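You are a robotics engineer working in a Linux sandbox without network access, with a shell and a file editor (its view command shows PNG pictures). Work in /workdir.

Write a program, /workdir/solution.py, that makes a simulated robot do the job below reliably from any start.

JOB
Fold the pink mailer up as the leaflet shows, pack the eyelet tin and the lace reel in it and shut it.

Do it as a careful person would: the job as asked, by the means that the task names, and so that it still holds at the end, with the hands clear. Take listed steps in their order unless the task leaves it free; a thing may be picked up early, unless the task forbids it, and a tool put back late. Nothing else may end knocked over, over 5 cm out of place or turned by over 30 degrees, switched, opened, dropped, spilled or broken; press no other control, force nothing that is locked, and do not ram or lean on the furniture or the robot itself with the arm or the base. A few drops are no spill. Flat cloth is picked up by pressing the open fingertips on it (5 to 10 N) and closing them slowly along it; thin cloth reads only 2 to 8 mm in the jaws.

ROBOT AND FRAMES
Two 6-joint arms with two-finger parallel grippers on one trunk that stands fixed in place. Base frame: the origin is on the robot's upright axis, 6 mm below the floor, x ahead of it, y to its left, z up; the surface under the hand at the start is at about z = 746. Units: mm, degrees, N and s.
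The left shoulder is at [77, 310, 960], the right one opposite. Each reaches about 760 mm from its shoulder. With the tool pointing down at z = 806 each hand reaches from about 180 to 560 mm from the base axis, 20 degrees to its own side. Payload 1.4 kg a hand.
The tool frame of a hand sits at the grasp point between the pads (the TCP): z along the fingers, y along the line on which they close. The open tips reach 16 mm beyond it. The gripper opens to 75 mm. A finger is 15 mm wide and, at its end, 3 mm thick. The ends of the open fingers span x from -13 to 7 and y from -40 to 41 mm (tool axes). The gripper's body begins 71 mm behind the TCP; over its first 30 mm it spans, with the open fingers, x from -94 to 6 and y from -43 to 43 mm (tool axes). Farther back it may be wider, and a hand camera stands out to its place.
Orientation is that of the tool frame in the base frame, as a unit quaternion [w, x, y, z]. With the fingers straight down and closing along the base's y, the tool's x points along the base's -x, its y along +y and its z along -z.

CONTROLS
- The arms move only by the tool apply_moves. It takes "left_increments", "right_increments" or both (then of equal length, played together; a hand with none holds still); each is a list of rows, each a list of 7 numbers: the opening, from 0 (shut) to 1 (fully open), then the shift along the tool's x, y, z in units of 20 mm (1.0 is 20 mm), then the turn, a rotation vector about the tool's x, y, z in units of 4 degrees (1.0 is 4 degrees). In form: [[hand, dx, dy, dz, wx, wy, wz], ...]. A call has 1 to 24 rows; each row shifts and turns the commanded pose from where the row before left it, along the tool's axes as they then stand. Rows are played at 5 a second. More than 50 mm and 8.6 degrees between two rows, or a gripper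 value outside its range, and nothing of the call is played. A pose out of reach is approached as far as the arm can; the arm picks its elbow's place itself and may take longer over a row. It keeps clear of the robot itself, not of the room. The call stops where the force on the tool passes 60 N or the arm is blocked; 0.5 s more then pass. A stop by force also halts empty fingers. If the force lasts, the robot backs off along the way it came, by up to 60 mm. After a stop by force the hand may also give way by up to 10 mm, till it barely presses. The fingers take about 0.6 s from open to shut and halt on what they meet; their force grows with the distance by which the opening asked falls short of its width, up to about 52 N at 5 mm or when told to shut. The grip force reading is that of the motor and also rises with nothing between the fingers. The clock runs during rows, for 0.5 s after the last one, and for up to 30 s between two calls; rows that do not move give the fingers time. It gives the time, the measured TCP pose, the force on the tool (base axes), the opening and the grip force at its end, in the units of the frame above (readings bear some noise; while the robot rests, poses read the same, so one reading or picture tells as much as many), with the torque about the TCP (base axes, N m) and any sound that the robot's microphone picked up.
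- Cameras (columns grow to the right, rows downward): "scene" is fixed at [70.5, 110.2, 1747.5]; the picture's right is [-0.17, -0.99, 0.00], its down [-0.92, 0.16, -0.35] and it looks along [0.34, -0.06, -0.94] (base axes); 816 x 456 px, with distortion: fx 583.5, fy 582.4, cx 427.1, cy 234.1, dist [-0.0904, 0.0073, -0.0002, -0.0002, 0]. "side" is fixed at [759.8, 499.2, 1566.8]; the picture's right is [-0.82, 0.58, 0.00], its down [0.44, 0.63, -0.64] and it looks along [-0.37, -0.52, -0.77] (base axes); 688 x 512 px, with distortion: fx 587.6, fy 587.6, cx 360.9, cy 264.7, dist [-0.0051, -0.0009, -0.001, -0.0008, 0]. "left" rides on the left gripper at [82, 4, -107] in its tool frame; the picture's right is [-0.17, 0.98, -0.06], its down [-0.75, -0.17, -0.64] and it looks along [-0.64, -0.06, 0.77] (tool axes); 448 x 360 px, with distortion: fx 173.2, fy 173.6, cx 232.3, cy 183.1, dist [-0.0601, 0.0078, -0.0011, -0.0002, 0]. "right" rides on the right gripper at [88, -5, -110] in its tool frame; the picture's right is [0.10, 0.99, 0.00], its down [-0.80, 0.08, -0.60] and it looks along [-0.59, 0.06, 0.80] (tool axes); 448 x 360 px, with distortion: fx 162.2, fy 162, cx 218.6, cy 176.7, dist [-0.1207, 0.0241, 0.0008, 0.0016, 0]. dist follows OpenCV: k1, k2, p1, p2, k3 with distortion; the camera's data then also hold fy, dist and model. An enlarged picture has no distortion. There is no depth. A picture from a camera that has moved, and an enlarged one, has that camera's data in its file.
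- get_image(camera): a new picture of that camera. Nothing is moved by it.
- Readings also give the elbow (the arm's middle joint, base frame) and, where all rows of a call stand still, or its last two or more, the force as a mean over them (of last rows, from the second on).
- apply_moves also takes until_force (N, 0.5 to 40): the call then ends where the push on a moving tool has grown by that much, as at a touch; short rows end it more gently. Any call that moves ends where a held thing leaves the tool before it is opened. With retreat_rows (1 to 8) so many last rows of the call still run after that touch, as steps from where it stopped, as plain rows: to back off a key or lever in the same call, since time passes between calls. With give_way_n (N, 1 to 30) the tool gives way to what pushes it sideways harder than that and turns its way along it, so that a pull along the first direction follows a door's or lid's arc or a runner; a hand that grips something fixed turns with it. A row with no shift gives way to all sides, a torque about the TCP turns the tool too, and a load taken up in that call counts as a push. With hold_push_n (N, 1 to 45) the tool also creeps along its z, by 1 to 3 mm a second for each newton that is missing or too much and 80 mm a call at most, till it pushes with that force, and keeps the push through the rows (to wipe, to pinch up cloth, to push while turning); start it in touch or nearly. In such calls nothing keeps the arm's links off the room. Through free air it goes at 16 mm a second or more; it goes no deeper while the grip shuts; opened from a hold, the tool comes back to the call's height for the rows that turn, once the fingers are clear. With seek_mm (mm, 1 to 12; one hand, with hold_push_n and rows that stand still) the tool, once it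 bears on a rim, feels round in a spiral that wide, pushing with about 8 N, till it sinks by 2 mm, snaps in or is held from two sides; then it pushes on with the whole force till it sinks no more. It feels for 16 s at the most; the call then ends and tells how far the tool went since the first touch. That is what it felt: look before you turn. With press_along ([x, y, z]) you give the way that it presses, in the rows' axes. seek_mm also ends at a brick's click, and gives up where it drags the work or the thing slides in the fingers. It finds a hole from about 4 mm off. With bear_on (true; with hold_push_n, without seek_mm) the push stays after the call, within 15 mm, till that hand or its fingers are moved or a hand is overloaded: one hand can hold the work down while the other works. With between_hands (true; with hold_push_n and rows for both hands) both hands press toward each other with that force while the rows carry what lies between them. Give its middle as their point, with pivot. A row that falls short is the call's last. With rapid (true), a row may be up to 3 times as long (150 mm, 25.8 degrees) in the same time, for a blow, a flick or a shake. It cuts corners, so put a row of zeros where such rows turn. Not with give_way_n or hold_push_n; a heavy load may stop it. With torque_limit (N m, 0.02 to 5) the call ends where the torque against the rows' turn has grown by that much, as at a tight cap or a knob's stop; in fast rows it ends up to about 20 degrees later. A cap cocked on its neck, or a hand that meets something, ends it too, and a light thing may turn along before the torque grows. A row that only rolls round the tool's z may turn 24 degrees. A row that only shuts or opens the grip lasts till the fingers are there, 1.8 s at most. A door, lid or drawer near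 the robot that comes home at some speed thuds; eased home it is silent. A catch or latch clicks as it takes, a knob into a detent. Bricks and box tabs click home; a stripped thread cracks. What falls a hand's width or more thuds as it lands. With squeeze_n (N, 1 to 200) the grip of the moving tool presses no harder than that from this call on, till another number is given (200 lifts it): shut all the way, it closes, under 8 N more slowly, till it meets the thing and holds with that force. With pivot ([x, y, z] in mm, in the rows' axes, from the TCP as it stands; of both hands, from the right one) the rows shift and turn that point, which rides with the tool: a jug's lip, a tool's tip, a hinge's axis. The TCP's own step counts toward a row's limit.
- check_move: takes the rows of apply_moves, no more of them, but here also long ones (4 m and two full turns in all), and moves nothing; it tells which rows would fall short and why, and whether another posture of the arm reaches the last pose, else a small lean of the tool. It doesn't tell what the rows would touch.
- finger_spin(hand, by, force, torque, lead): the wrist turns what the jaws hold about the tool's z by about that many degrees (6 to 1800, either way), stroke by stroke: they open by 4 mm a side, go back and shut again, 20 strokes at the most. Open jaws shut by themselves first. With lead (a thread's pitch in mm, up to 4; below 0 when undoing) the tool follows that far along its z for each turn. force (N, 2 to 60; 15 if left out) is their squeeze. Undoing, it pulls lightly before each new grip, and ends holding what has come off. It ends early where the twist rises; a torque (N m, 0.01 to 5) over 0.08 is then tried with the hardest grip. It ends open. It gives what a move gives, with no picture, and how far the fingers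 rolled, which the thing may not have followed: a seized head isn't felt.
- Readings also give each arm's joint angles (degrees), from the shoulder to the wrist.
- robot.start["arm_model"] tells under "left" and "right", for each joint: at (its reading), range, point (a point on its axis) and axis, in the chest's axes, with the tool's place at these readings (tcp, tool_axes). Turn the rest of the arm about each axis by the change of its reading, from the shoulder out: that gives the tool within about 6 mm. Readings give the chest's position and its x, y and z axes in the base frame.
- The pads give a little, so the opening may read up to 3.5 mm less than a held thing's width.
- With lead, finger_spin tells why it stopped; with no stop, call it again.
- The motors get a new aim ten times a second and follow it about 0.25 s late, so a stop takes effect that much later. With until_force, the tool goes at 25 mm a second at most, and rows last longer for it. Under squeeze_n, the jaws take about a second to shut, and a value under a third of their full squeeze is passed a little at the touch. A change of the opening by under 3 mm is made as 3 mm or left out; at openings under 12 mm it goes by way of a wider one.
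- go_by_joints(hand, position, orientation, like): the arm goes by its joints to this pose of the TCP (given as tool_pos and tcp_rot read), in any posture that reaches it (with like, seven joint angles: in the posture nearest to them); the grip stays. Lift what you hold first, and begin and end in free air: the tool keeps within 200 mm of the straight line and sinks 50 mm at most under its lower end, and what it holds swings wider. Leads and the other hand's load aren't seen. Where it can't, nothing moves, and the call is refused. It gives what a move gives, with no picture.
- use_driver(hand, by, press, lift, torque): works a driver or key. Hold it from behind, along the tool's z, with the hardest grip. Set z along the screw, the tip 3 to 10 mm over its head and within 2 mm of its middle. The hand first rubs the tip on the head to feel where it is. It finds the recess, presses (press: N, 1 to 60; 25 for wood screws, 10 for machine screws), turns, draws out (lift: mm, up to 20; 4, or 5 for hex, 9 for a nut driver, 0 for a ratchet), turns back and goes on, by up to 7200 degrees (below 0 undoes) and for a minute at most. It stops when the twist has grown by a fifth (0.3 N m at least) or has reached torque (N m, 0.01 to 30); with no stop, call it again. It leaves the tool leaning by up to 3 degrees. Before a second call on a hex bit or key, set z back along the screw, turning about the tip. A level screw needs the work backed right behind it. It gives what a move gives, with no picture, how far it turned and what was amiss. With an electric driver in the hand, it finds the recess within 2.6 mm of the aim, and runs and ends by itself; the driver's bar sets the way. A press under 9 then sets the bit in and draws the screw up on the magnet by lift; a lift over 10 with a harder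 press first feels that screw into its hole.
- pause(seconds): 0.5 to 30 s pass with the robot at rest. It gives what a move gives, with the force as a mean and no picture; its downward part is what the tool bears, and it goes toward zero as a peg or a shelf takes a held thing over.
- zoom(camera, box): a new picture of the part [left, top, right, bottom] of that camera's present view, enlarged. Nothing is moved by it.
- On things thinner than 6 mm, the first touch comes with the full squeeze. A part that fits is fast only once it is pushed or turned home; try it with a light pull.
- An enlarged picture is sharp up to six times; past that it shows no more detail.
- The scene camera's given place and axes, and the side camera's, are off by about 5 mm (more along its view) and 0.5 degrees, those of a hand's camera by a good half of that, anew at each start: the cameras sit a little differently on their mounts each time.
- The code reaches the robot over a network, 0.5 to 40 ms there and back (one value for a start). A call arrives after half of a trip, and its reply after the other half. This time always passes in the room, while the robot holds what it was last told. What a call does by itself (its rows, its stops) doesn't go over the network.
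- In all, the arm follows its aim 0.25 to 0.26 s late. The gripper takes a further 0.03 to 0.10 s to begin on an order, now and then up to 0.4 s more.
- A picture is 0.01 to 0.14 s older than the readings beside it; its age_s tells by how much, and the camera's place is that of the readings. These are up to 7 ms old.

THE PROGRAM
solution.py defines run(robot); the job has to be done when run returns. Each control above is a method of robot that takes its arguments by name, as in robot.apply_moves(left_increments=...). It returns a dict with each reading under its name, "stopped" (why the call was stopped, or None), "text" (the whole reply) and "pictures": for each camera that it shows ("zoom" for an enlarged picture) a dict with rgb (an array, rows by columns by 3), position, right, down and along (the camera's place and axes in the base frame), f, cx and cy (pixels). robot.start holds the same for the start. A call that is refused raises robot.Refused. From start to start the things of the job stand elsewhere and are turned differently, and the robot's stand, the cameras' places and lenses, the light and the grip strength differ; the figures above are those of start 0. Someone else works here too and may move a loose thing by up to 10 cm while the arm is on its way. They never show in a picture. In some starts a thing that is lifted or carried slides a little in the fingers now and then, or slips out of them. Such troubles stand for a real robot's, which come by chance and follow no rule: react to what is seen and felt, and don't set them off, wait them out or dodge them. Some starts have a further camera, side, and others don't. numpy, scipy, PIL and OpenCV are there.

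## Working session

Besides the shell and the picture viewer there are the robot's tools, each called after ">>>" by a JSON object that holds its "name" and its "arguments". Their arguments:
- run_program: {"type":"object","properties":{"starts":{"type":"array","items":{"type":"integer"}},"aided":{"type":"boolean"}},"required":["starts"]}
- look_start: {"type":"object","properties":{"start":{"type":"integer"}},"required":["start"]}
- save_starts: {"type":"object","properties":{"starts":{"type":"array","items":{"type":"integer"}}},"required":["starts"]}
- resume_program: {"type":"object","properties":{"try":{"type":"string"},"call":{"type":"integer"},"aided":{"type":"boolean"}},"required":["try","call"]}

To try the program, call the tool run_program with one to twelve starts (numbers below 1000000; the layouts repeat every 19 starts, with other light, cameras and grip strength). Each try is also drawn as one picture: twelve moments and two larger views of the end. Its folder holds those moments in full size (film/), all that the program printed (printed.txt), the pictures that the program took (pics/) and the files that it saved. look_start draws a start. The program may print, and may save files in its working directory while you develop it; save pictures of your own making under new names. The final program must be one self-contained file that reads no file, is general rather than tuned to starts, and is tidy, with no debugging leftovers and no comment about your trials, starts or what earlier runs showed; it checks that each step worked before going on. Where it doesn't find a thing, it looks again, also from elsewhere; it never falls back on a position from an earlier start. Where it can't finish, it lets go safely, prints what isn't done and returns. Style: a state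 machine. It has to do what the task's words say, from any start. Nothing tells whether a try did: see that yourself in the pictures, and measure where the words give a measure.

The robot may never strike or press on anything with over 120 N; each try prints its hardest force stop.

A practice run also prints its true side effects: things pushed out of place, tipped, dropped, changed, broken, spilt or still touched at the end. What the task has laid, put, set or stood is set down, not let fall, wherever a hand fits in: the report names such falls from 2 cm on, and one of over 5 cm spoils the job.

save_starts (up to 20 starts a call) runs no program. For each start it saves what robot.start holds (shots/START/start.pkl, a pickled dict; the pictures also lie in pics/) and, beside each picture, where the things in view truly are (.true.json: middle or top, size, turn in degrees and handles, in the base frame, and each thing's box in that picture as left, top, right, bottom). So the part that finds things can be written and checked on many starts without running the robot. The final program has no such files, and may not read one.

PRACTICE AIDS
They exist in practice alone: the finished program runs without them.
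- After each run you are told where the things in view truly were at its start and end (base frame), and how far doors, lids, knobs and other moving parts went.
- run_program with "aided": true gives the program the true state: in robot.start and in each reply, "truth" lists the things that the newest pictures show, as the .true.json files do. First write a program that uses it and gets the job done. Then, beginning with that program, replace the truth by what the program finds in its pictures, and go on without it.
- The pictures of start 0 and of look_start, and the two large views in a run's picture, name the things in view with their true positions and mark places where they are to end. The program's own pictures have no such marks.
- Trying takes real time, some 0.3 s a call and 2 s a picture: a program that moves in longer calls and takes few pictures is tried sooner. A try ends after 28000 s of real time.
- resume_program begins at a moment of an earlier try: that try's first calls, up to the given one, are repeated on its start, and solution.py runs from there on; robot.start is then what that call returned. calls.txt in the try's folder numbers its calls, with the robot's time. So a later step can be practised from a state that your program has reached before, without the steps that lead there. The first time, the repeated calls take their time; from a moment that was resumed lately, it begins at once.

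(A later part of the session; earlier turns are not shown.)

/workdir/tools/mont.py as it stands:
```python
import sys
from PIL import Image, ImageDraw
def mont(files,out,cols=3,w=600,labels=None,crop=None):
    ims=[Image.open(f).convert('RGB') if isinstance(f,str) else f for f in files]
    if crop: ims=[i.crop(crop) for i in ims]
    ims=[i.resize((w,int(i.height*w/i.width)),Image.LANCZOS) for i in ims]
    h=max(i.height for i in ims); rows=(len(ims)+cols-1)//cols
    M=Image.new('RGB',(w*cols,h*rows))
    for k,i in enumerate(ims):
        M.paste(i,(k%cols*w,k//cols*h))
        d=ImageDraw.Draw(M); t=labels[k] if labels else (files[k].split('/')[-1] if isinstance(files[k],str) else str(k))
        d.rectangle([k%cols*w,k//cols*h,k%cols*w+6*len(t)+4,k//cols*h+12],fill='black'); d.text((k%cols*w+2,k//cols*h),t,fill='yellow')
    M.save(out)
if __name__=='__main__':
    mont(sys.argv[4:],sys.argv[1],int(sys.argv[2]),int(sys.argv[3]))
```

View /workdir/v/all.png

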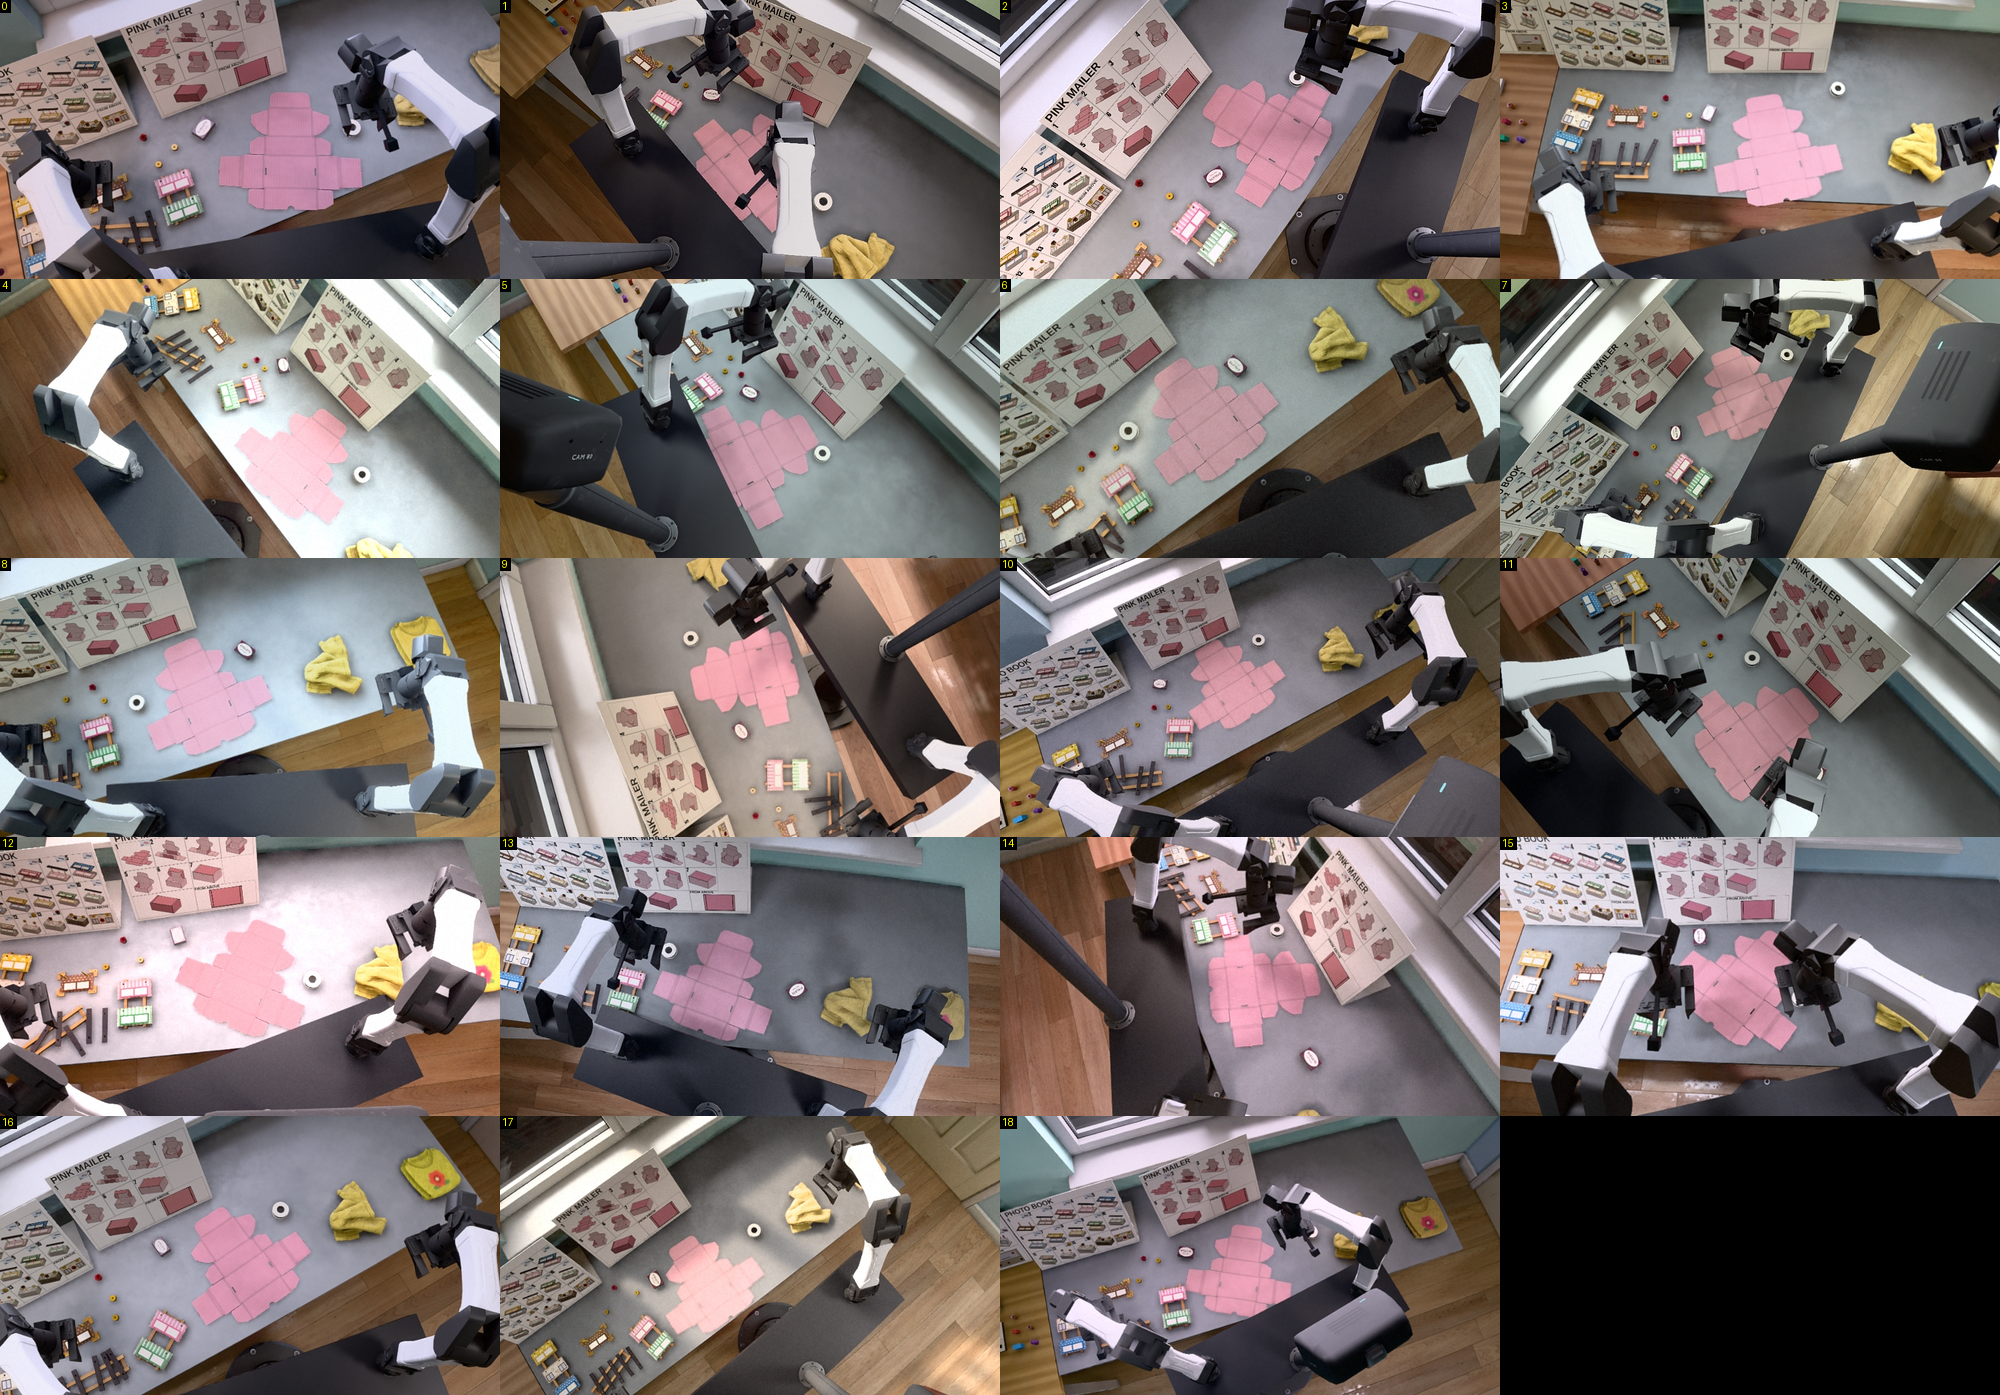

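```bash
cd /workdir && python3 - <<'E'
import json,glob,pickle,numpy as np,cv2,collections
np.set_printoptions(precision=1,suppress=True)
D=collections.defaultdict(lambda:collections.defaultdict(list))
names=set()
for i in range(19):
    T={}
    for f in glob.glob(f'shots/{i}/pics/*.true.json'):
        for t in json.load(open(f))['things']: T[t['name']]=t; names.add(t['name'])
    m=T['pink mailer']; a=np.radians(m['yaw']+90); R=np.array([[np.cos(a),-np.sin(a),0],[np.sin(a),np.cos(a),0],[0,0,1]])
    for n,t in T.items():
        if 'pivot' in t and 'mailer' in n:
            for k in ['centre','pivot']: D[n][k].append((np.array(t[k])-m['centre'])@R)
            D[n]['axis'].append(np.array(t['axis'])@R)
            if 'handles' in t: D[n]['h'].append((np.array(t['handles'][0])-m['centre'])@R)
            D[n]['so'].append(t['shut_open']); D[n]['now'].append([t['now']])
for n in sorted(D): print(n,len(D[n]['centre']),{k:np.mean(v,0) for k,v in D[n].items()})
print(names)
print(open('runs/002_start0/pics/007_zoom.json').read())
c=json.load(open('runs/002_start0/pics/007_zoom.json')); im=cv2.imread('runs/002_start0/pics/007_zoom.png')
a=np.radians(-11); R=np.array([[np.cos(a),-np.sin(a),0],[np.sin(a),np.cos(a),0],[0,0,1]])
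S=3
xs=np.arange(280,-130,-1/S); ys=np.arange(230,-230,-1/S)
X,Y=np.meshgrid(xs,ys,indexing='ij'); P=np.stack([X,Y,0*X],-1)@R.T+[334,-16,749]-c['position']
u=c['cx']+c['f']*(P@c['right'])/(P@c['along']); v=c['cy']+c['f']*(P@c['down'])/(P@c['along'])
o=cv2.remap(im,u.astype('f4'),v.astype('f4'),cv2.INTER_CUBIC)
for x in range(-120,280,20):
    cv2.line(o,(0,(280-x)*S),(12,(280-x)*S),(0,255,255),1); cv2.putText(o,str(x),(14,(280-x)*S+4),0,0.4,(0,255,255))
for y in range(-220,230,20):
    cv2.line(o,((230-y)*S,0),((230-y)*S,12),(0,255,255),1); cv2.putText(o,str(y),((230-y)*S-10,24),0,0.4,(0,255,255))
cv2.imwrite('v/rect.png',o)
E
python3 -c "
import pkgutil
print([m.name for m in pkgutil.iter_modules() if 'site-packages' in str(m.module_finder)])"
```

```text
pink mailer back wall 3 {'centre': array([79.9, -0.4,  0. ]), 'pivot': array([49.1, -0.5,  0. ]), 'axis': array([-0., -1.,  0.]), 'so': array([90.,  0.]), 'now': array([0.])}
pink mailer front wall 5 {'centre': array([-79.2,   0.1,   0. ]), 'pivot': array([-49. ,  -0.2,   0. ]), 'axis': array([-0.,  1.,  0.]), 'so': array([90.,  0.]), 'now': array([0.])}
pink mailer left back ear 4 {'centre': array([77.9, 96.3,  0. ]), 'pivot': array([80.2, 74.6,  0. ]), 'axis': array([1., 0., 0.]), 'h': array([ 74.3, 111.9,   0. ]), 'so': array([90.,  0.]), 'now': array([0.])}
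pink mailer left front ear 4 {'centre': array([-78.3,  96.5,   0. ]), 'pivot': array([-80.1,  74.8,   0. ]), 'axis': array([ 1., -0.,  0.]), 'h': array([-73.9, 111.8,   0. ]), 'so': array([90.,  0.]), 'now': array([0.])}
pink mailer left inner wall 7 {'centre': array([ -0.2, 175.9,   0. ]), 'pivot': array([ -0.2, 146.2,   0. ]), 'axis': array([1., 0., 0.]), 'h': array([ -0.4, 198.3,   0. ]), 'so': array([90.,  0.]), 'now': array([0.])}
pink mailer left lid wing 3 {'centre': array([157.1,  88.6,   0. ]), 'pivot': array([155.6,  66.5,   0. ]), 'axis': array([1., 0., 0.]), 'h': array([166.5, 110.7,   0. ]), 'so': array([90.,  0.]), 'now': array([0.])}
pink mailer left outer wall 6 {'centre': array([ -0.1, 109. ,   0. ]), 'pivot': array([-0.3, 78.4,  0. ]), 'axis': array([1., 0., 0.]), 'so': array([90.,  0.]), 'now': array([0.])}
pink mailer left wall top 6 {'centre': array([  0.1, 142.8,   0. ]), 'pivot': array([ -0.1, 139.2,   0. ]), 'axis': array([1., 0., 0.]), 'so': array([90.,  0.]), 'now': array([0.])}
pink mailer right back ear 8 {'centre': array([ 78.2, -96.3,   0. ]), 'pivot': array([ 80.2, -74.9,   0. ]), 'axis': array([-1., -0.,  0.]), 'h': array([  74.4, -111.8,    0. ]), 'so': array([90.,  0.]), 'now': array([0.])}
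pink mailer right front ear 5 {'centre': array([-77.5, -96.3,   0. ]), 'pivot': array([-79.9, -75.1,   0. ]), 'axis': array([-1., -0.,  0.]), 'h': array([ -73.7, -112. ,    0. ]), 'so': array([90.,  0.]), 'now': array([0.])}
pink mailer right inner wall 8 {'centre': array([   0.2, -175.8,    0. ]), 'pivot': array([   0.2, -146.2,    0. ]), 'axis': array([-1., -0.,  0.]), 'h': array([   0.4, -198.3,    0. ]), 'so': array([90.,  0.]), 'now': array([0.])}
pink mailer right lid wing 4 {'centre': array([157.4, -88.9,   0. ]), 'pivot': array([155.9, -66.9,   0. ]), 'axis': array([-1.,  0.,  0.]), 'h': array([ 166.6, -110.8,    0. ]), 'so': array([90.,  0.]), 'now': array([0.])}
pink mailer right outer wall 6 {'centre': array([   0.6, -109.1,    0. ]), 'pivot': array([  0.5, -78.2,   0. ]), 'axis': array([-1., -0.,  0.]), 'so': array([90.,  0.]), 'now': array([0.])}
pink mailer right wall top 7 {'centre': array([   0.3, -142.8,    0. ]), 'pivot': array([   0.2, -139.1,    0. ]), 'axis': array([-1., -0.,  0.]), 'so': array([90.,  0.]), 'now': array([0.])}
{'pink mailer right lid wing', 'pink mailer inside', 'pink mailer left wall top', 'pink mailer left front ear', 'spacer strip', 'thumb nut', 'book page', 'yellow baby t-shirt', 'pink mailer back wall', 'pink mailer left outer wall', 'pink mailer left inner wall', 'lace reel', 'eyelet tin', 'book back board', 'board rest', 'pink mailer front wall', 'book cover', 'pink mailer', 'rose button', 'pink mailer right inner wall', 'pink mailer right back ear', 'pink mailer right front ear', 'pink mailer right outer wall', 'pink mailer left back ear', 'pink mailer left lid wing', 'pink mailer right wall top'}
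{"position": [70.5, 110.2, 1747.5], "right": [-0.1675, -0.9859, 0.0], "down": [-0.9237, 0.157, -0.3496], "along": [0.3446, -0.0586, -0.9369], "f": 1241.1, "cx": 304.2, "cy": 202.5, "age_s": 0.105}
['OpenGL', 'PIL', 'absl', 'etils', 'fsspec', 'glfw', 'importlib_resources', 'mujoco', 'numpy', 'scipy', 'typing_extensions', 'zipp']
```

View /workdir/v/rect.png

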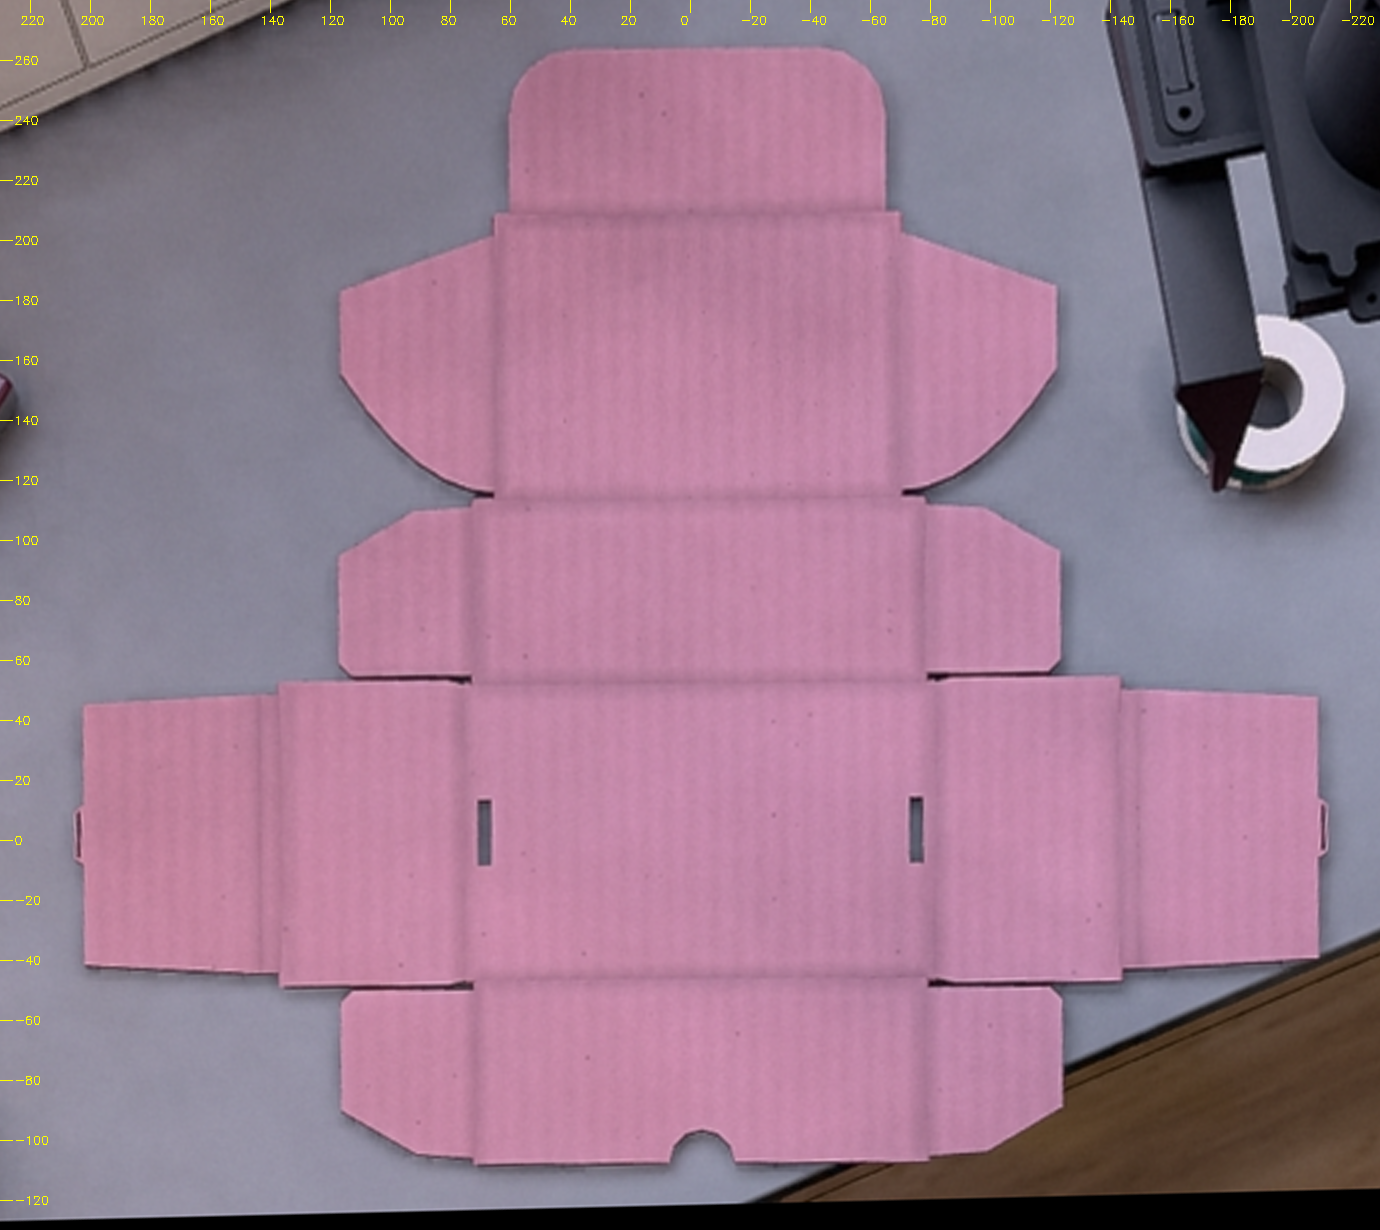

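View /workdir/runs/002_start0/film.png

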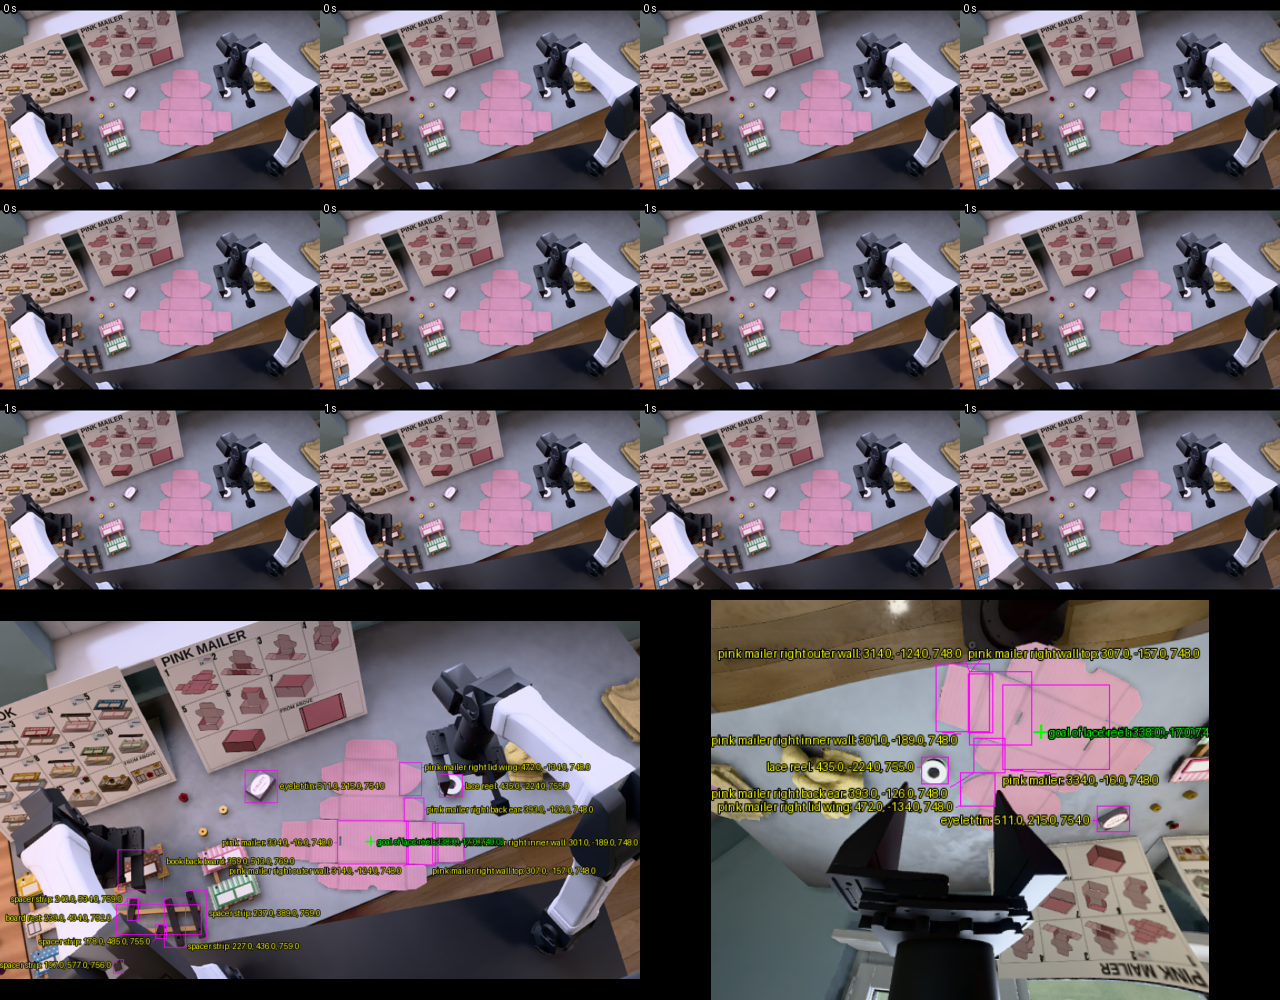

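```bash
cd /workdir && cat > solution.py <<'E'
import numpy as np, pickle, time
from scipy.spatial.transform import Rotation as Ro
np.set_printoptions(precision=1,suppress=True)
def quat(q): return Ro.from_quat([q[1],q[2],q[3],q[0]]).as_matrix()
def run(robot):
    s=robot.start
    P={h:np.array(s[h+'_tool_pos'],float) for h in ('left','right')}
    R={h:quat(s[h+'_tcp_rot']) for h in ('left','right')}
    def go(h,p,Rn,g,v=20,w=6,**k):
        p=np.array(p,float); rv=Ro.from_matrix(R[h].T@Rn).as_rotvec()
        n=int(max(1,np.ceil(np.linalg.norm(p-P[h])/v),np.ceil(np.degrees(np.linalg.norm(rv))/w)))
        rows=[]; d=(p-P[h])/n
        for i in range(n):
            rows.append([g]+list(R[h].T@d/20)+list(np.degrees(rv)/n/4)); R[h]=R[h]@Ro.from_rotvec(rv/n).as_matrix()
        P[h]=p
        for i in range(0,n,24):
            t=time.time()
            r=robot.apply_moves(**{h+'_increments':rows[i:i+24]},**k)
        print(h,p,'err',np.array(r[h+'_tool_pos'])-p,np.degrees(Ro.from_matrix(quat(r[h+'_tcp_rot'])@Rn.T).as_rotvec()),'F',r[h+'_contact_force'],r[h+'_joint angles'],r['stopped'],list(r['pictures']),round(time.time()-t,2),r['t'])
        return r
    D=np.diag([-1.,1,-1])
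    r=go('right',[350,-180,900],D,1); print(r['text']); print(r.keys())
    for i in range(3): go('right',[350,-180,900],D,1)
    for i in range(6): go('right',[350+2*i+2,-180,900],D,1)
    for i in range(6): go('right',[360-2*i,-180,900],D,1)
    for i in range(6): go('right',[350,-180,902+2*i],D,1)
    for i in range(4): go('right',[350,-178+2*i,912],D,1)
    def zz(p,half):
        for c in ('scene','side'):
            k=s['pictures'][c]; d=np.array(p)-k['position']; z=d@k['along']
            u=k['cx']+k['f']*(d@k['right'])/z; v=k['cy']+k['f']*(d@k['down'])/z; a=half*k['f']/z
            t=time.time(); r=robot.zoom(camera=c,box=[u-a,v-a,u+a,v+a]); print(r['text'],time.time()-t,list(r))
    go('right',[360,-20,850],D,1); zz([380,-20,890],60)
    r=robot.get_image(camera='right'); print(r['text'], {k:v for k,v in r['pictures']['right'].items() if k!='rgb'}, [t['name'] for t in r['truth']])
    go('right',[360,-20,850],D,0); go('right',[360,-20,850],D,0); zz([380,-20,890],60)
    r=robot.get_image(camera='right')
    H=Ro.from_euler('z',90,degrees=True).as_matrix()@Ro.from_euler('y',-70,degrees=True).as_matrix()@D
    go('right',[360,20,850],H,0); zz([360,-20,860],60)
    go('right',[360,20,850],H,1); go('right',[360,20,850],H,1); zz([360,-20,860],60)
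    H2=H@Ro.from_euler('z',80,degrees=True).as_matrix()
    r=go('right',[360,20,850],H2,1); zz([360,-20,860],60); print(r['text'])
    r=robot.check_move(right_increments=[[1,0,0,40,0,0,0]]); print(r)
E
```

```text
(no output)
```

>>> {"name": "run_program", "arguments": {"starts": [0], "aided": true}}

```text
start 0: the program ran to its end; ended at 34 s after 46 calls; force stops 0; side effects: none; picture: runs/003_start0/film.png
truly, at the start (base frame, mm): pink mailer middle [334.0, -16.0, 748.0], turned -101.0 degrees; eyelet tin middle [511.0, 215.0, 754.0], turned -42.0 degrees; pink mailer inside top [338.0, -17.0, 749.0], turned -101.0 degrees; lace reel middle [435.0, -224.0, 755.0], turned 5.0 degrees; spacer strip middle [227.0, 436.0, 759.0], turned 12.0 degrees; board rest middle [239.0, 494.0, 752.0], turned -6.0 degrees; spacer strip middle [240.0, 534.0, 759.0], turned -12.0 degrees; spacer strip middle [237.0, 389.0, 759.0], turned 12.0 degrees; pink mailer right inner wall middle [301.0, -189.0, 748.0], turned to -0.0 degrees (shut 90.0, open 0.0); pink mailer right wall top middle [307.0, -157.0, 748.0], turned to -0.0 degrees (shut 90.0, open 0.0); spacer strip middle [178.0, 485.0, 755.0], turned -26.0 degrees; pink mailer right back ear middle [393.0, -126.0, 748.0], turned to 0.0 degrees (shut 90.0, open 0.0); pink mailer right outer wall middle [314.0, -124.0, 748.0], turned to -0.0 degrees (shut 90.0, open 0.0); book back board middle [359.0, 513.0, 769.0], turned -78.0 degrees; spacer strip middle [197.0, 577.0, 756.0], turned 12.0 degrees; pink mailer right lid wing middle [472.0, -134.0, 748.0], turned to 0.0 degrees (shut 90.0, open 0.0)
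truly, at the end (base frame, mm): pink mailer middle [334.0, -16.0, 748.0], turned -101.0 degrees; eyelet tin middle [511.0, 215.0, 754.0], turned -42.0 degrees; pink mailer inside top [338.0, -17.0, 749.0], turned -101.0 degrees; lace reel middle [435.0, -224.0, 755.0], turned 5.0 degrees; pink mailer left outer wall middle [355.0, 91.0, 748.0], turned to -0.0 degrees (shut 90.0, open 0.0); pink mailer back wall middle [413.0, -32.0, 748.0], turned to -0.0 degrees (shut 90.0, open 0.0); pink mailer left back ear middle [429.0, 63.0, 748.0], turned to 0.0 degrees (shut 90.0, open 0.0); pink mailer left wall top middle [361.0, 124.0, 748.0], turned to -0.0 degrees (shut 90.0, open 0.0); pink mailer front wall middle [257.0, -2.0, 748.0], turned to 0.0 degrees (shut 90.0, open 0.0); pink mailer left front ear middle [276.0, 93.0, 748.0], turned to -0.0 degrees (shut 90.0, open 0.0); pink mailer left inner wall middle [368.0, 156.0, 748.0], turned to -0.0 degrees (shut 90.0, open 0.0); pink mailer left lid wing middle [506.0, 41.0, 748.0], turned to 0.0 degrees (shut 90.0, open 0.0); pink mailer lid middle [489.0, -46.0, 748.0], turned to -0.0 degrees (shut 90.0, open 0.0); pink mailer right back ear middle [393.0, -126.0, 748.0], turned to 0.0 degrees (shut 90.0, open 0.0); pink mailer right outer wall middle [314.0, -124.0, 748.0], turned to -0.0 degrees (shut 90.0, open 0.0); pink mailer right front ear middle [240.0, -96.0, 748.0], turned to -0.0 degrees (shut 90.0, open 0.0)
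truly, parts that move: pink mailer right inner wall turns from 90 (shut) to 0 (open) degrees: -0 at the start, -0 to -0 on the way, -0 at the end; pink mailer right wall top turns from 90 (shut) to 0 (open) degrees: -0 at the start, -0 to -0 on the way, -0 at the end; pink mailer right back ear turns from 90 (shut) to 0 (open) degrees: 0 at the start, 0 to 0 on the way, 0 at the end; pink mailer right outer wall turns from 90 (shut) to 0 (open) degrees: -0 at the start, -0 to -0 on the way, -0 at the end; pink mailer right lid wing turns from 90 (shut) to 0 (open) degrees: 0 at the start, 0 to 0 on the way, 0 at the end; pink mailer right front ear turns from 90 (shut) to 0 (open) degrees: -0 at the start, -0 to -0 on the way, -0 at the end; pink mailer back wall turns from 90 (shut) to 0 (open) degrees: -0 at the start, -0 to -0 on the way, -0 at the end; pink mailer left back ear turns from 90 (shut) to 0 (open) degrees: 0 at the start, 0 to 0 on the way, 0 at the end
46.0, 764.0]}, {'name': 'pink mailer left outer wall', 'centre': [355.0, 91.0, 748.0], 'moves': 'turns', 'axis': [0.98, -0.19, 0.0], 'pivot': [349.0, 60.0, 748.0], 'now': -0.0, 'shut_open': [90.0, 0.0]}, {'name': 'pink mailer back wall', 'centre': [413.0, -32.0, 748.0], 'moves': 'turns', 'axis': [-0.19, -0.98, 0.0], 'pivot': [382.0, -26.0, 748.0], 'now': -0.0, 'shut_open': [90.0, 0.0]}, {'name': 'pink mailer left back ear', 'centre': [429.0, 63.0, 748.0], 'handles': [[428.0, 79.0, 748.0]], 'moves': 'turns', 'axis': [0.98, -0.19, 0.0], 'pivot': [427.0, 42.0, 748.0], 'now': 0.0, 'shut_open': [90.0, 0.0]}, {'name': 'pink mailer left wall top', 'centre': [361.0, 124.0, 748.0], 'moves': 'turns', 'axis': [0.98, -0.19, 0.0], 'pivot': [361.0, 120.0, 748.0], 'now': -0.0, 'shut_open': [90.0, 0.0]}, {'name': 'pink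 mailer front wall', 'centre': [257.0, -2.0, 748.0], 'moves': 'turns', 'axis': [0.19, 0.98, 0.0], 'pivot': [286.0, -7.0, 748.0], 'now': 0.0, 'shut_open': [90.0, 0.0]}, {'name': 'pink mailer left front ear', 'centre': [276.0, 93.0, 748.0], 'handles': [[283.0, 107.0, 748.0]], 'moves': 'turns', 'axis': [0.98, -0.19, 0.0], 'pivot': [270.0, 72.0, 748.0], 'now': -0.0, 'shut_open': [90.0, 0.0]}, {'name': 'pink mailer left inner wall', 'centre': [368.0, 156.0, 748.0], 'handles': [[372.0, 178.0, 748.0]], 'moves': 'turns', 'axis': [0.98, -0.19, 0.0], 'pivot': [362.0, 127.0, 748.0], 'now': -0.0, 'shut_open': [90.0, 0.0]}, {'name': 'pink mailer left lid wing', 'centre': [506.0, 41.0, 748.0], 'handles': [[519.0, 61.0, 748.0]], 'moves': 'turns', 'axis': [0.98, -0.19, 0.0], 'pivot': [500.0, 20.0, 748.0], 'now': 0.0, 'shut_open': [90.0, 0.0]}, {'name': 'pink mailer lid', 'centre': [489.0, -46.0, 748.0], 'moves': 'turns', 'axis': [-0.19, -0.98, 0.0], 'pivot': [442.0, -37.0, 748.0], 'now': -0.0, 'shut_open': [90.0, 0.0]}, {'name': 'pink mailer right back ear', 'centre': [393.0, -126.0, 748.0], 'handles': [[386.0, -140.0, 748.0]], 'moves': 'turns', 'axis': [-0.98, 0.19, 0.0], 'pivot': [399.0, -105.0, 748.0], 'now': 0.0, 'shut_open': [90.0, 0.0]}, {'name': 'pink mailer right outer wall', 'centre': [314.0, -124.0, 748.0], 'moves': 'turns', 'axis': [-0.98, 0.19, 0.0], 'pivot': [320.0, -93.0, 748.0], 'now': -0.0, 'shut_open': [90.0, 0.0]}, {'name': 'pink mailer right front ear', 'centre': [240.0, -96.0, 748.0], 'handles': [[240.0, -112.0, 748.0]], 'moves': 'turns', 'axis': [-0.98, 0.19, 0.0], 'pivot': [241.0, -75.0, 748.0], 'now': -0.0, 'shut_open': [90.0, 0.0]}], 'pictures': {}}
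```

```bash
cd /workdir; cut -c1-700 runs/003_start0/printed.txt; head -5 runs/003_start0/calls.txt | cut -c1-300; ls runs/003_start0/pics | grep png | tr '\n' ' '; python3 tools/mont.py v/m.png 4 500 runs/003_start0/pics/*zoom.png $(ls runs/003_start0/pics/*right.png | tail -2)
```

```text
right [ 350. -180.  900.] err [ 1.7 -0.1  5.1] [ 0.7 -0.6 -0.2] F [1.2, -0.4, 2.3] [19.4, 19.6, 0.0, 98.6, 60.9, 89.5, 19.6] None [] 0.6 1.2
t: 1.2
left_tool_pos: [267.2, 457.7, 955.6]
left_tcp_rot: [-0.003, -0.004, 1.0, 0.007]
left_contact_force: [-0.5, 0.0, -0.3]
left_torque: [0.03, -0.02, -0.03]
left_gripper_width: 74.9
left_finger_force: 0.1
left_joint angles: [-31.7, 5.6, 0.0, 104.3, 70.0, 90.8, -31.3]
left_elbow: [98.9, 324.0, 1223.0]
right_tool_pos: [351.7, -180.1, 905.1]
right_tcp_rot: [0.005, 0.002, 1.0, 0.006]
right_contact_force: [1.2, -0.4, 2.3]
right_torque: [-0.01, 0.03, -0.01]
right_gripper_width: 74.9
right_finger_force: 0.1
right_joint angles: [19.4, 19.6, 0.0, 98.6, 60.9, 89.5, 19.6]
right_elbow: [162.0, -264.1, 1208.9]
right joints allow a turn about the tool's z of: [100.0, -140.0]
chest position: [0.0, 0.0, 960.1]
chest axes: [[1.0, 0.0, 0.0], [0.0, 1.0, 0.0], [0.0, 0.0, 1.0]]
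dict_keys(['stopped', 'text', 't', 'left_tool_pos', 'left_tcp_rot', 'left_contact_force', 'left_torque', 'left_gripper_width', 'left_finger_force', 'left_joint angles', 'left_elbow', 'right_tool_pos', 'right_tcp_rot', 'right_contact_force', 'right_torque', 'right_gripper_width', 'right_finger_force', 'right_joint angles', 'right_elbow', "right joints allow a turn about the tool's z of", 'chest position', 'chest axes', 'truth', 'pictures'])
right [ 350. -180.  900.] err [1.5 0.3 5.2] [ 0.7 -0.6 -0.1] F [0.1, 0.8, 0.3] [19.5, 19.6, 0.0, 98.6, 61.0, 89.5, 19.6] None [] 0.37 1.9
right [ 350. -180.  900.] err [1.5 0.3 5.2] [ 0.7 -0.6 -0.1] F [-0.3, -0.5, 0.9] [19.5, 19.6, 0.0, 98.6, 61.0, 89.5, 19.6] None [] 0.38 2.7
right [ 350. -180.  900.] err [1.5 0.3 5.2] [ 0.7 -0.6 -0.1] F [-0.4, -0.4, 1.5] [19.5, 19.6, 0.0, 98.6, 61.0, 89.5, 19.6] None [] 0.39 3.4
right [ 352. -180.  900.] err [-1.1 -0.4  3.2] [ 0.6 -0.2 -0.2] F [-4.0, -1.5, 0.3] [19.4, 20.0, 0.0, 98.6, 61.0, 89.5, 19.6] None [] 0.4 4.2
right [ 354. -180.  900.] err [-3.6 -0.1  1. ] [ 0.3  0.1 -0.1] F [-6.2, -1.4, -0.7] [19.5, 20.4, 0.0, 98.6, 61.0, 89.6, 19.6] None [] 0.41 4.9
right [ 356. -180.  900.] err [-2.6  0.2  0.7] [ 0.3  0.  -0.2] F [-3.5, -2.3, -1.3] [19.4, 20.8, 0.0, 98.0, 61.0, 89.6, 19.6] None [] 0.38 5.7
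right [ 358. -180.  900.] err [-2.3  0.4  0.6] [ 0.5 -0.1 -0.2] F [-6.8, -2.4, -1.9] [19.3, 21.2, 0.0, 97.5, 61.1, 89.6, 19.6] None [] 0.7 6.4
right [ 360. -180.  900.] err [-2.2  1.5  0.4] [ 0.5 -0.2 -0.2] F [-3.3, -1.0, -1.0] [19.3, 21.7, 0.0, 96.9, 61.1, 89.6, 19.6] None [] 0.39 7.2
right [ 362. -180.  900.] err [-2.2  1.7  0.1] [ 0.5 -0.2 -0.2] F [-4.1, -0.8, -1.4] [19.3, 22.1, 0.0, 96.4, 61.2, 89.6, 19.5] None [] 0.39 7.9
right [ 360. -180.  900.] err [-0.5  1.9  0.4] [ 0.5 -0.1 -0.2] F [0.3, -0.2, 0.1] [19.3, 22.0, 0.0, 96.4, 61.3, 89.6, 19.6] None [] 0.38 8.7
right [ 358. -180.  900.] err [1.5 2.2 0.5] [ 0.5 -0.2 -0.2] F [1.3, 0.9, 0.8] [19.4, 22.0, 0.0, 96.4, 61.3, 89.6, 19.6] None [] 0.42 9.4
right [ 356. -180.  900.] err [ 1.9  2.5 -0.4] [ 0.5  0.1 -0.1] F [3.2, 0.5, 1.6] [19.5, 22.0, 0.0, 96.6, 61.3, 89.6, 19.6] None [] 0.38 10.2
right [ 354. -180.  900.] err [ 0.9  1.8 -2.5] [0.2 0.6 0. ] F [3.4, 1.2, 1.5] [19.6, 22.0, 0.0, 97.2, 61.2, 89.6, 19.6] None [] 0.39 10.9
right [ 352. -180.  900.] err [ 0.1  0.8 -2.9] [0.2 0.8 0. ] F [4.5, 1.7, 0.3] [19.6, 21.6, 0.0, 97.9, 61.1, 89.6, 19.6] None [] 2.18 11.7
right [ 350. -180.  900.] err [-0.3  0.2 -2.2] [0.1 0.8 0. ] F [4.4, 0.0, 0.3] [19.6, 21.1, 0.0, 98.5, 61.1, 89.6, 19.6] None [] 0.39 12.4
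right [ 350. -180.  902.] err [-0.6 -0.1 -4.1] [0.1 0.9 0. ] F [2.3, 0.3, -0.5] [19.6, 21.1, 0.0, 98.5, 61.2, 89.6, 19.6] None [] 0.4 13.1
right [ 350. -180.  904.] err [-0.7 -0.2 -5.3] [0.1 0.8 0. ] F [2.7, -0.1, -1.7] [19.6, 20.9, 0.0, 98.5, 61.3, 89.6, 19.6] None [] 0.39 13.9
right [ 350. -180.  906.] err [-2.3 -0.6 -5.9] [ 0.   1.1 -0.1] F [2.7, 0.6, -0.9] [19.6, 20.8, 0.0, 98.5, 61.8, 89.6, 19.7] None [] 0.38 14.6
right [ 350. -180.  908.] err [-3.3 -0.9 -6.8] [ 0.   1.3 -0.1] F [1.0, -0.3, -2.0] [19.6, 20.7, 0.0, 98.4, 62.1, 89.6, 19.7] None [] 0.37 15.4
right [ 350. -180.  910.] err [-2.5 -0.5 -7.1] [0.  1.1 0. ] F [0.8, -0.7, -2.5] [19.6, 20.7, 0.0, 97.9, 62.5, 89.6, 19.7] None [] 0.4 16.1
right [ 350. -180.  912.] err [-1.9 -0.6 -5.8] [ 0.   1.1 -0.1] F [3.0, 1.3, -1.5] [19.6, 20.5, 0.0, 97.4, 63.1, 89.6, 19.6] None [] 0.71 16.9
right [ 350. -178.  912.] err [-1.3 -1.2 -4.6] [ 0.1  0.9 -0.1] F [3.1, 1.2, -0.9] [19.8, 20.5, 0.0, 97.1, 63.2, 89.6, 19.9] None [] 0.39 17.6
right [ 350. -176.  912.] err [-1.4 -1.6 -4.4] [ 0.1  0.9 -0.1] F [-0.1, -0.7, -1.2] [20.0, 20.5, 0.0, 97.0, 63.2, 89.6, 20.1] None [] 0.38 18.4
right [ 350. -174.  912.] err [-1.  -1.5 -3.5] [ 0.2  0.7 -0.1] F [-0.9, -0.8, -1.9] [20.3, 20.5, 0.0, 96.8, 63.3, 89.6, 20.4] None [] 0.37 19.1
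right [ 350. -172.  912.] err [-1.4 -0.9 -3. ] [ 0.2  0.6 -0.1] F [-1.3, -2.0, -2.0] [20.7, 20.5, 0.0, 96.6, 63.3, 89.6, 20.8] None [] 0.37 19.9
right [360. -20. 850.] err [-0.2  0.5  2.7] [ 0.9  0.  -0.2] F [-6.2, -6.2, -0.1] [39.0, 42.1, 0.0, 76.0, 61.3, 89.3, 39.1] None [] 1.13 22.2
5.91 times; it has an f, cx and cy of its own 0.8850095272064209 ['stopped', 'text', '5.91 times; it has an f, cx and cy of its own', 'truth', 'pictures']
6.73 times; it has an f, cx and cy of its own 0.5198984146118164 ['stopped', 'text', '6.73 times; it has an f, cx and cy of its own', 'truth', 'pictures']
taken {'position': array([272.4, -25.6, 961.2]), 'right': array([-0.1,  1. ,  0. ]), 'down': array([0.8, 0.1, 0.6]), 'along': array([ 0.6,  0.1, -0.8]), 'f': 162.2, 'cx': 218.6, 'cy': 176.7, 'fy': 162.0, 'dist': array([-0.1,  0. ,  0. ,  0. ,  0. ]), 'model': 'radial', 'age_s': 0.101} ['pink mailer', 'eyelet tin', 'pink mailer inside', 'lace reel', 'pink mailer back wall', 'pink mailer right back ear', 'pink mailer right outer wall', 'pink mailer left back ear', 'pink mailer front wall', 'pink mailer left outer wall', 'pink mailer lid', 'pink mailer right wall top', 'pink mailer right front ear', 'pink mailer left front ear', 'pink mailer right lid wing', 'pink mailer left wall top']
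right [360. -20. 850.] err [-0.1  0.8  2. ] [ 0.7  0.2 -0.2] F [-4.4, -3.3, -0.5] [38.9, 42.4, 0.0, 75.7, 61.5, 89.3, 39.1] None [] 0.54 23.5
right [360. -20. 850.] err [-0.1  0.8  2. ] [ 0.7  0.2 -0.2] F [-3.4, -2.0, 0.1] [38.9, 42.4, 0.0, 75.7, 61.5, 89.3, 39.1] None [] 0.38 24.2
5.91 times; it has an f, cx and cy of its own 0.5453636646270752 ['stopped', 'text', '5.91 times; it has an f, cx and cy of its own', 'truth', 'pictures']
6.73 times; it has an f, cx and cy of its own 0.5039627552032471 ['stopped', 'text', '6.73 times; it has an f, cx and cy of its own', 'truth', 'pictures']
right [360.  20. 850.] err [1.9 2.6 4.2] [ 0.1 -0.2 -0.6] F [-0.2, 0.6, 2.6] [31.1, 26.7, 0.0, 130.3, -32.6, 37.0, -28.9] None [] 2.18 28.7
6.04 times; it has an f, cx and cy of its own 0.8316514492034912 ['stopped', 'text', '6.04 times; it has an f, cx and cy of its own', 'truth', 'pictures']
6.95 times; it has an f, cx and cy of its own 0.5314843654632568 ['stopped', 'text', '6.95 times; it has an f, cx and cy of its own', 'truth', 'pictures']
right [360.  20. 850.] err [1.9 2.3 4.5] [ 0.3 -0.3 -0.4] F [0.0, 0.4, 1.2] [31.0, 26.7, 0.0, 130.3, -32.6, 36.6, -29.1] None [] 0.58 30.0
right [360.  20. 850.] err [1.9 2.3 4.5] [ 0.3 -0.3 -0.4] F [-1.2, -1.1, 1.2] [31.0, 26.7, 0.0, 130.3, -32.6, 36.6, -29.1] None [] 0.42 30.7
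6.04 times; it has an f, cx and cy of its own 0.579740047454834 ['stopped', 'text', '6.04 times; it has an f, cx and cy of its own', 'truth', 'pictures']
6.95 times; it has an f, cx and cy of its own 0.5255823135375977 ['stopped', 'text', '6.95 times; it has an f, cx and cy of its own', 'truth', 'pictures']
right [360.  20. 850.] err [-1.   1.2  1.6] [-0.2 -0.8 -0.1] F [-2.9, -0.5, 0.6] [26.1, 37.1, 0.0, 121.9, -29.6, 32.8, 44.7] None [] 1.53 34.2
6.04 times; it has an f, cx and cy of its own 0.8348212242126465 ['stopped', 'text', '6.04 times; it has an f, cx and cy of its own', 'truth', 'pictures']
6.95 times; it has an f, cx and cy of its own 0.5381851196289062 ['stopped', 'text', '6.95 times; it has an f, cx and cy of its own', 'truth', 'pictures']
t: 34.2
left_tool_pos: [267.2, 457.8, 955.6]
left_tcp_rot: [-0.003, -0.004, 1.0, 0.007]
left_contact_force: [-0.1, 0.1, -0.4]
left_torque: [-0.03, -0.01, 0.04]
left_gripper_width: 74.9
left_finger_force: 0.1
left_joint angles: [-31.7, 5.6, 0.0, 104.3, 70.0, 90.8, -31.3]
left_elbow: [98.9, 324.0, 1223.0]
right_tool_pos: [359.0, 21.2, 851.6]
right_tcp_rot: [0.056, -0.075, 0.817, 0.57]
right_contact_force: [-2.9, -0.5, 0.6]
right_torque: [-0.03, -0.1, -0.01]
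right_gripper_width: 74.9
right_finger_force: 0.0
right_joint angles: [26.1, 37.1, 0.0, 121.9, -29.6, 32.8, 44.7]
right_elbow: [220.8, -220.8, 1171.0]
right joints allow a turn about the tool's z of: [70.0, -170.0]
chest position: [0.0, 0.0, 960.1]
chest axes: [[1.0, 0.0, 0.0], [0.0, 1.0, 0.0], [0.0, 0.0, 1.0]]
{'stopped': None, 'text': 'right hand would fall short: row 1 (row 1: the arm is stretched; short by 469.0 mm and 0.0 degrees; no clear posture reaches the last pose from here)', 'right hand would fall short': 'row 1 (row 1: the arm is stretched; short by 469.0 mm and 0.0 degrees; no clear posture reaches the last pose from here)', 'truth': [{'name': 'pink mailer', 'centre': [334.0, -16.0, 748.0], 'size': [156.0, 98.0, 3.0], 'yaw': -101.0, 'tilt': 0, 'foot_top_z': [746.0, 749.0]}, {'name': 'eyelet tin', 'centre': [511.0, 215.0, 754.0], 'size': [65.0, 45.0, 16.0], 'yaw': -42.0, 'tilt': 0, 'foot_top_z': [746.0, 763.0]}, {'name': 'pink mailer inside', 'top': [338.0, -17.0, 749.0], 'size': [112.
1 1.2 s apply_moves
2 1.9 s apply_moves
3 2.7 s apply_moves
4 3.4 s apply_moves
5 4.2 s apply_moves
000_left.png 000_right.png 000_scene.png 000_side.png 032_zoom.png 033_zoom.png 034_right.png 037_zoom.png 038_zoom.png 039_right.png 042_zoom.png 043_zoom.png 046_zoom.png 047_zoom.png 050_zoom.png 051_zoom.png 
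```

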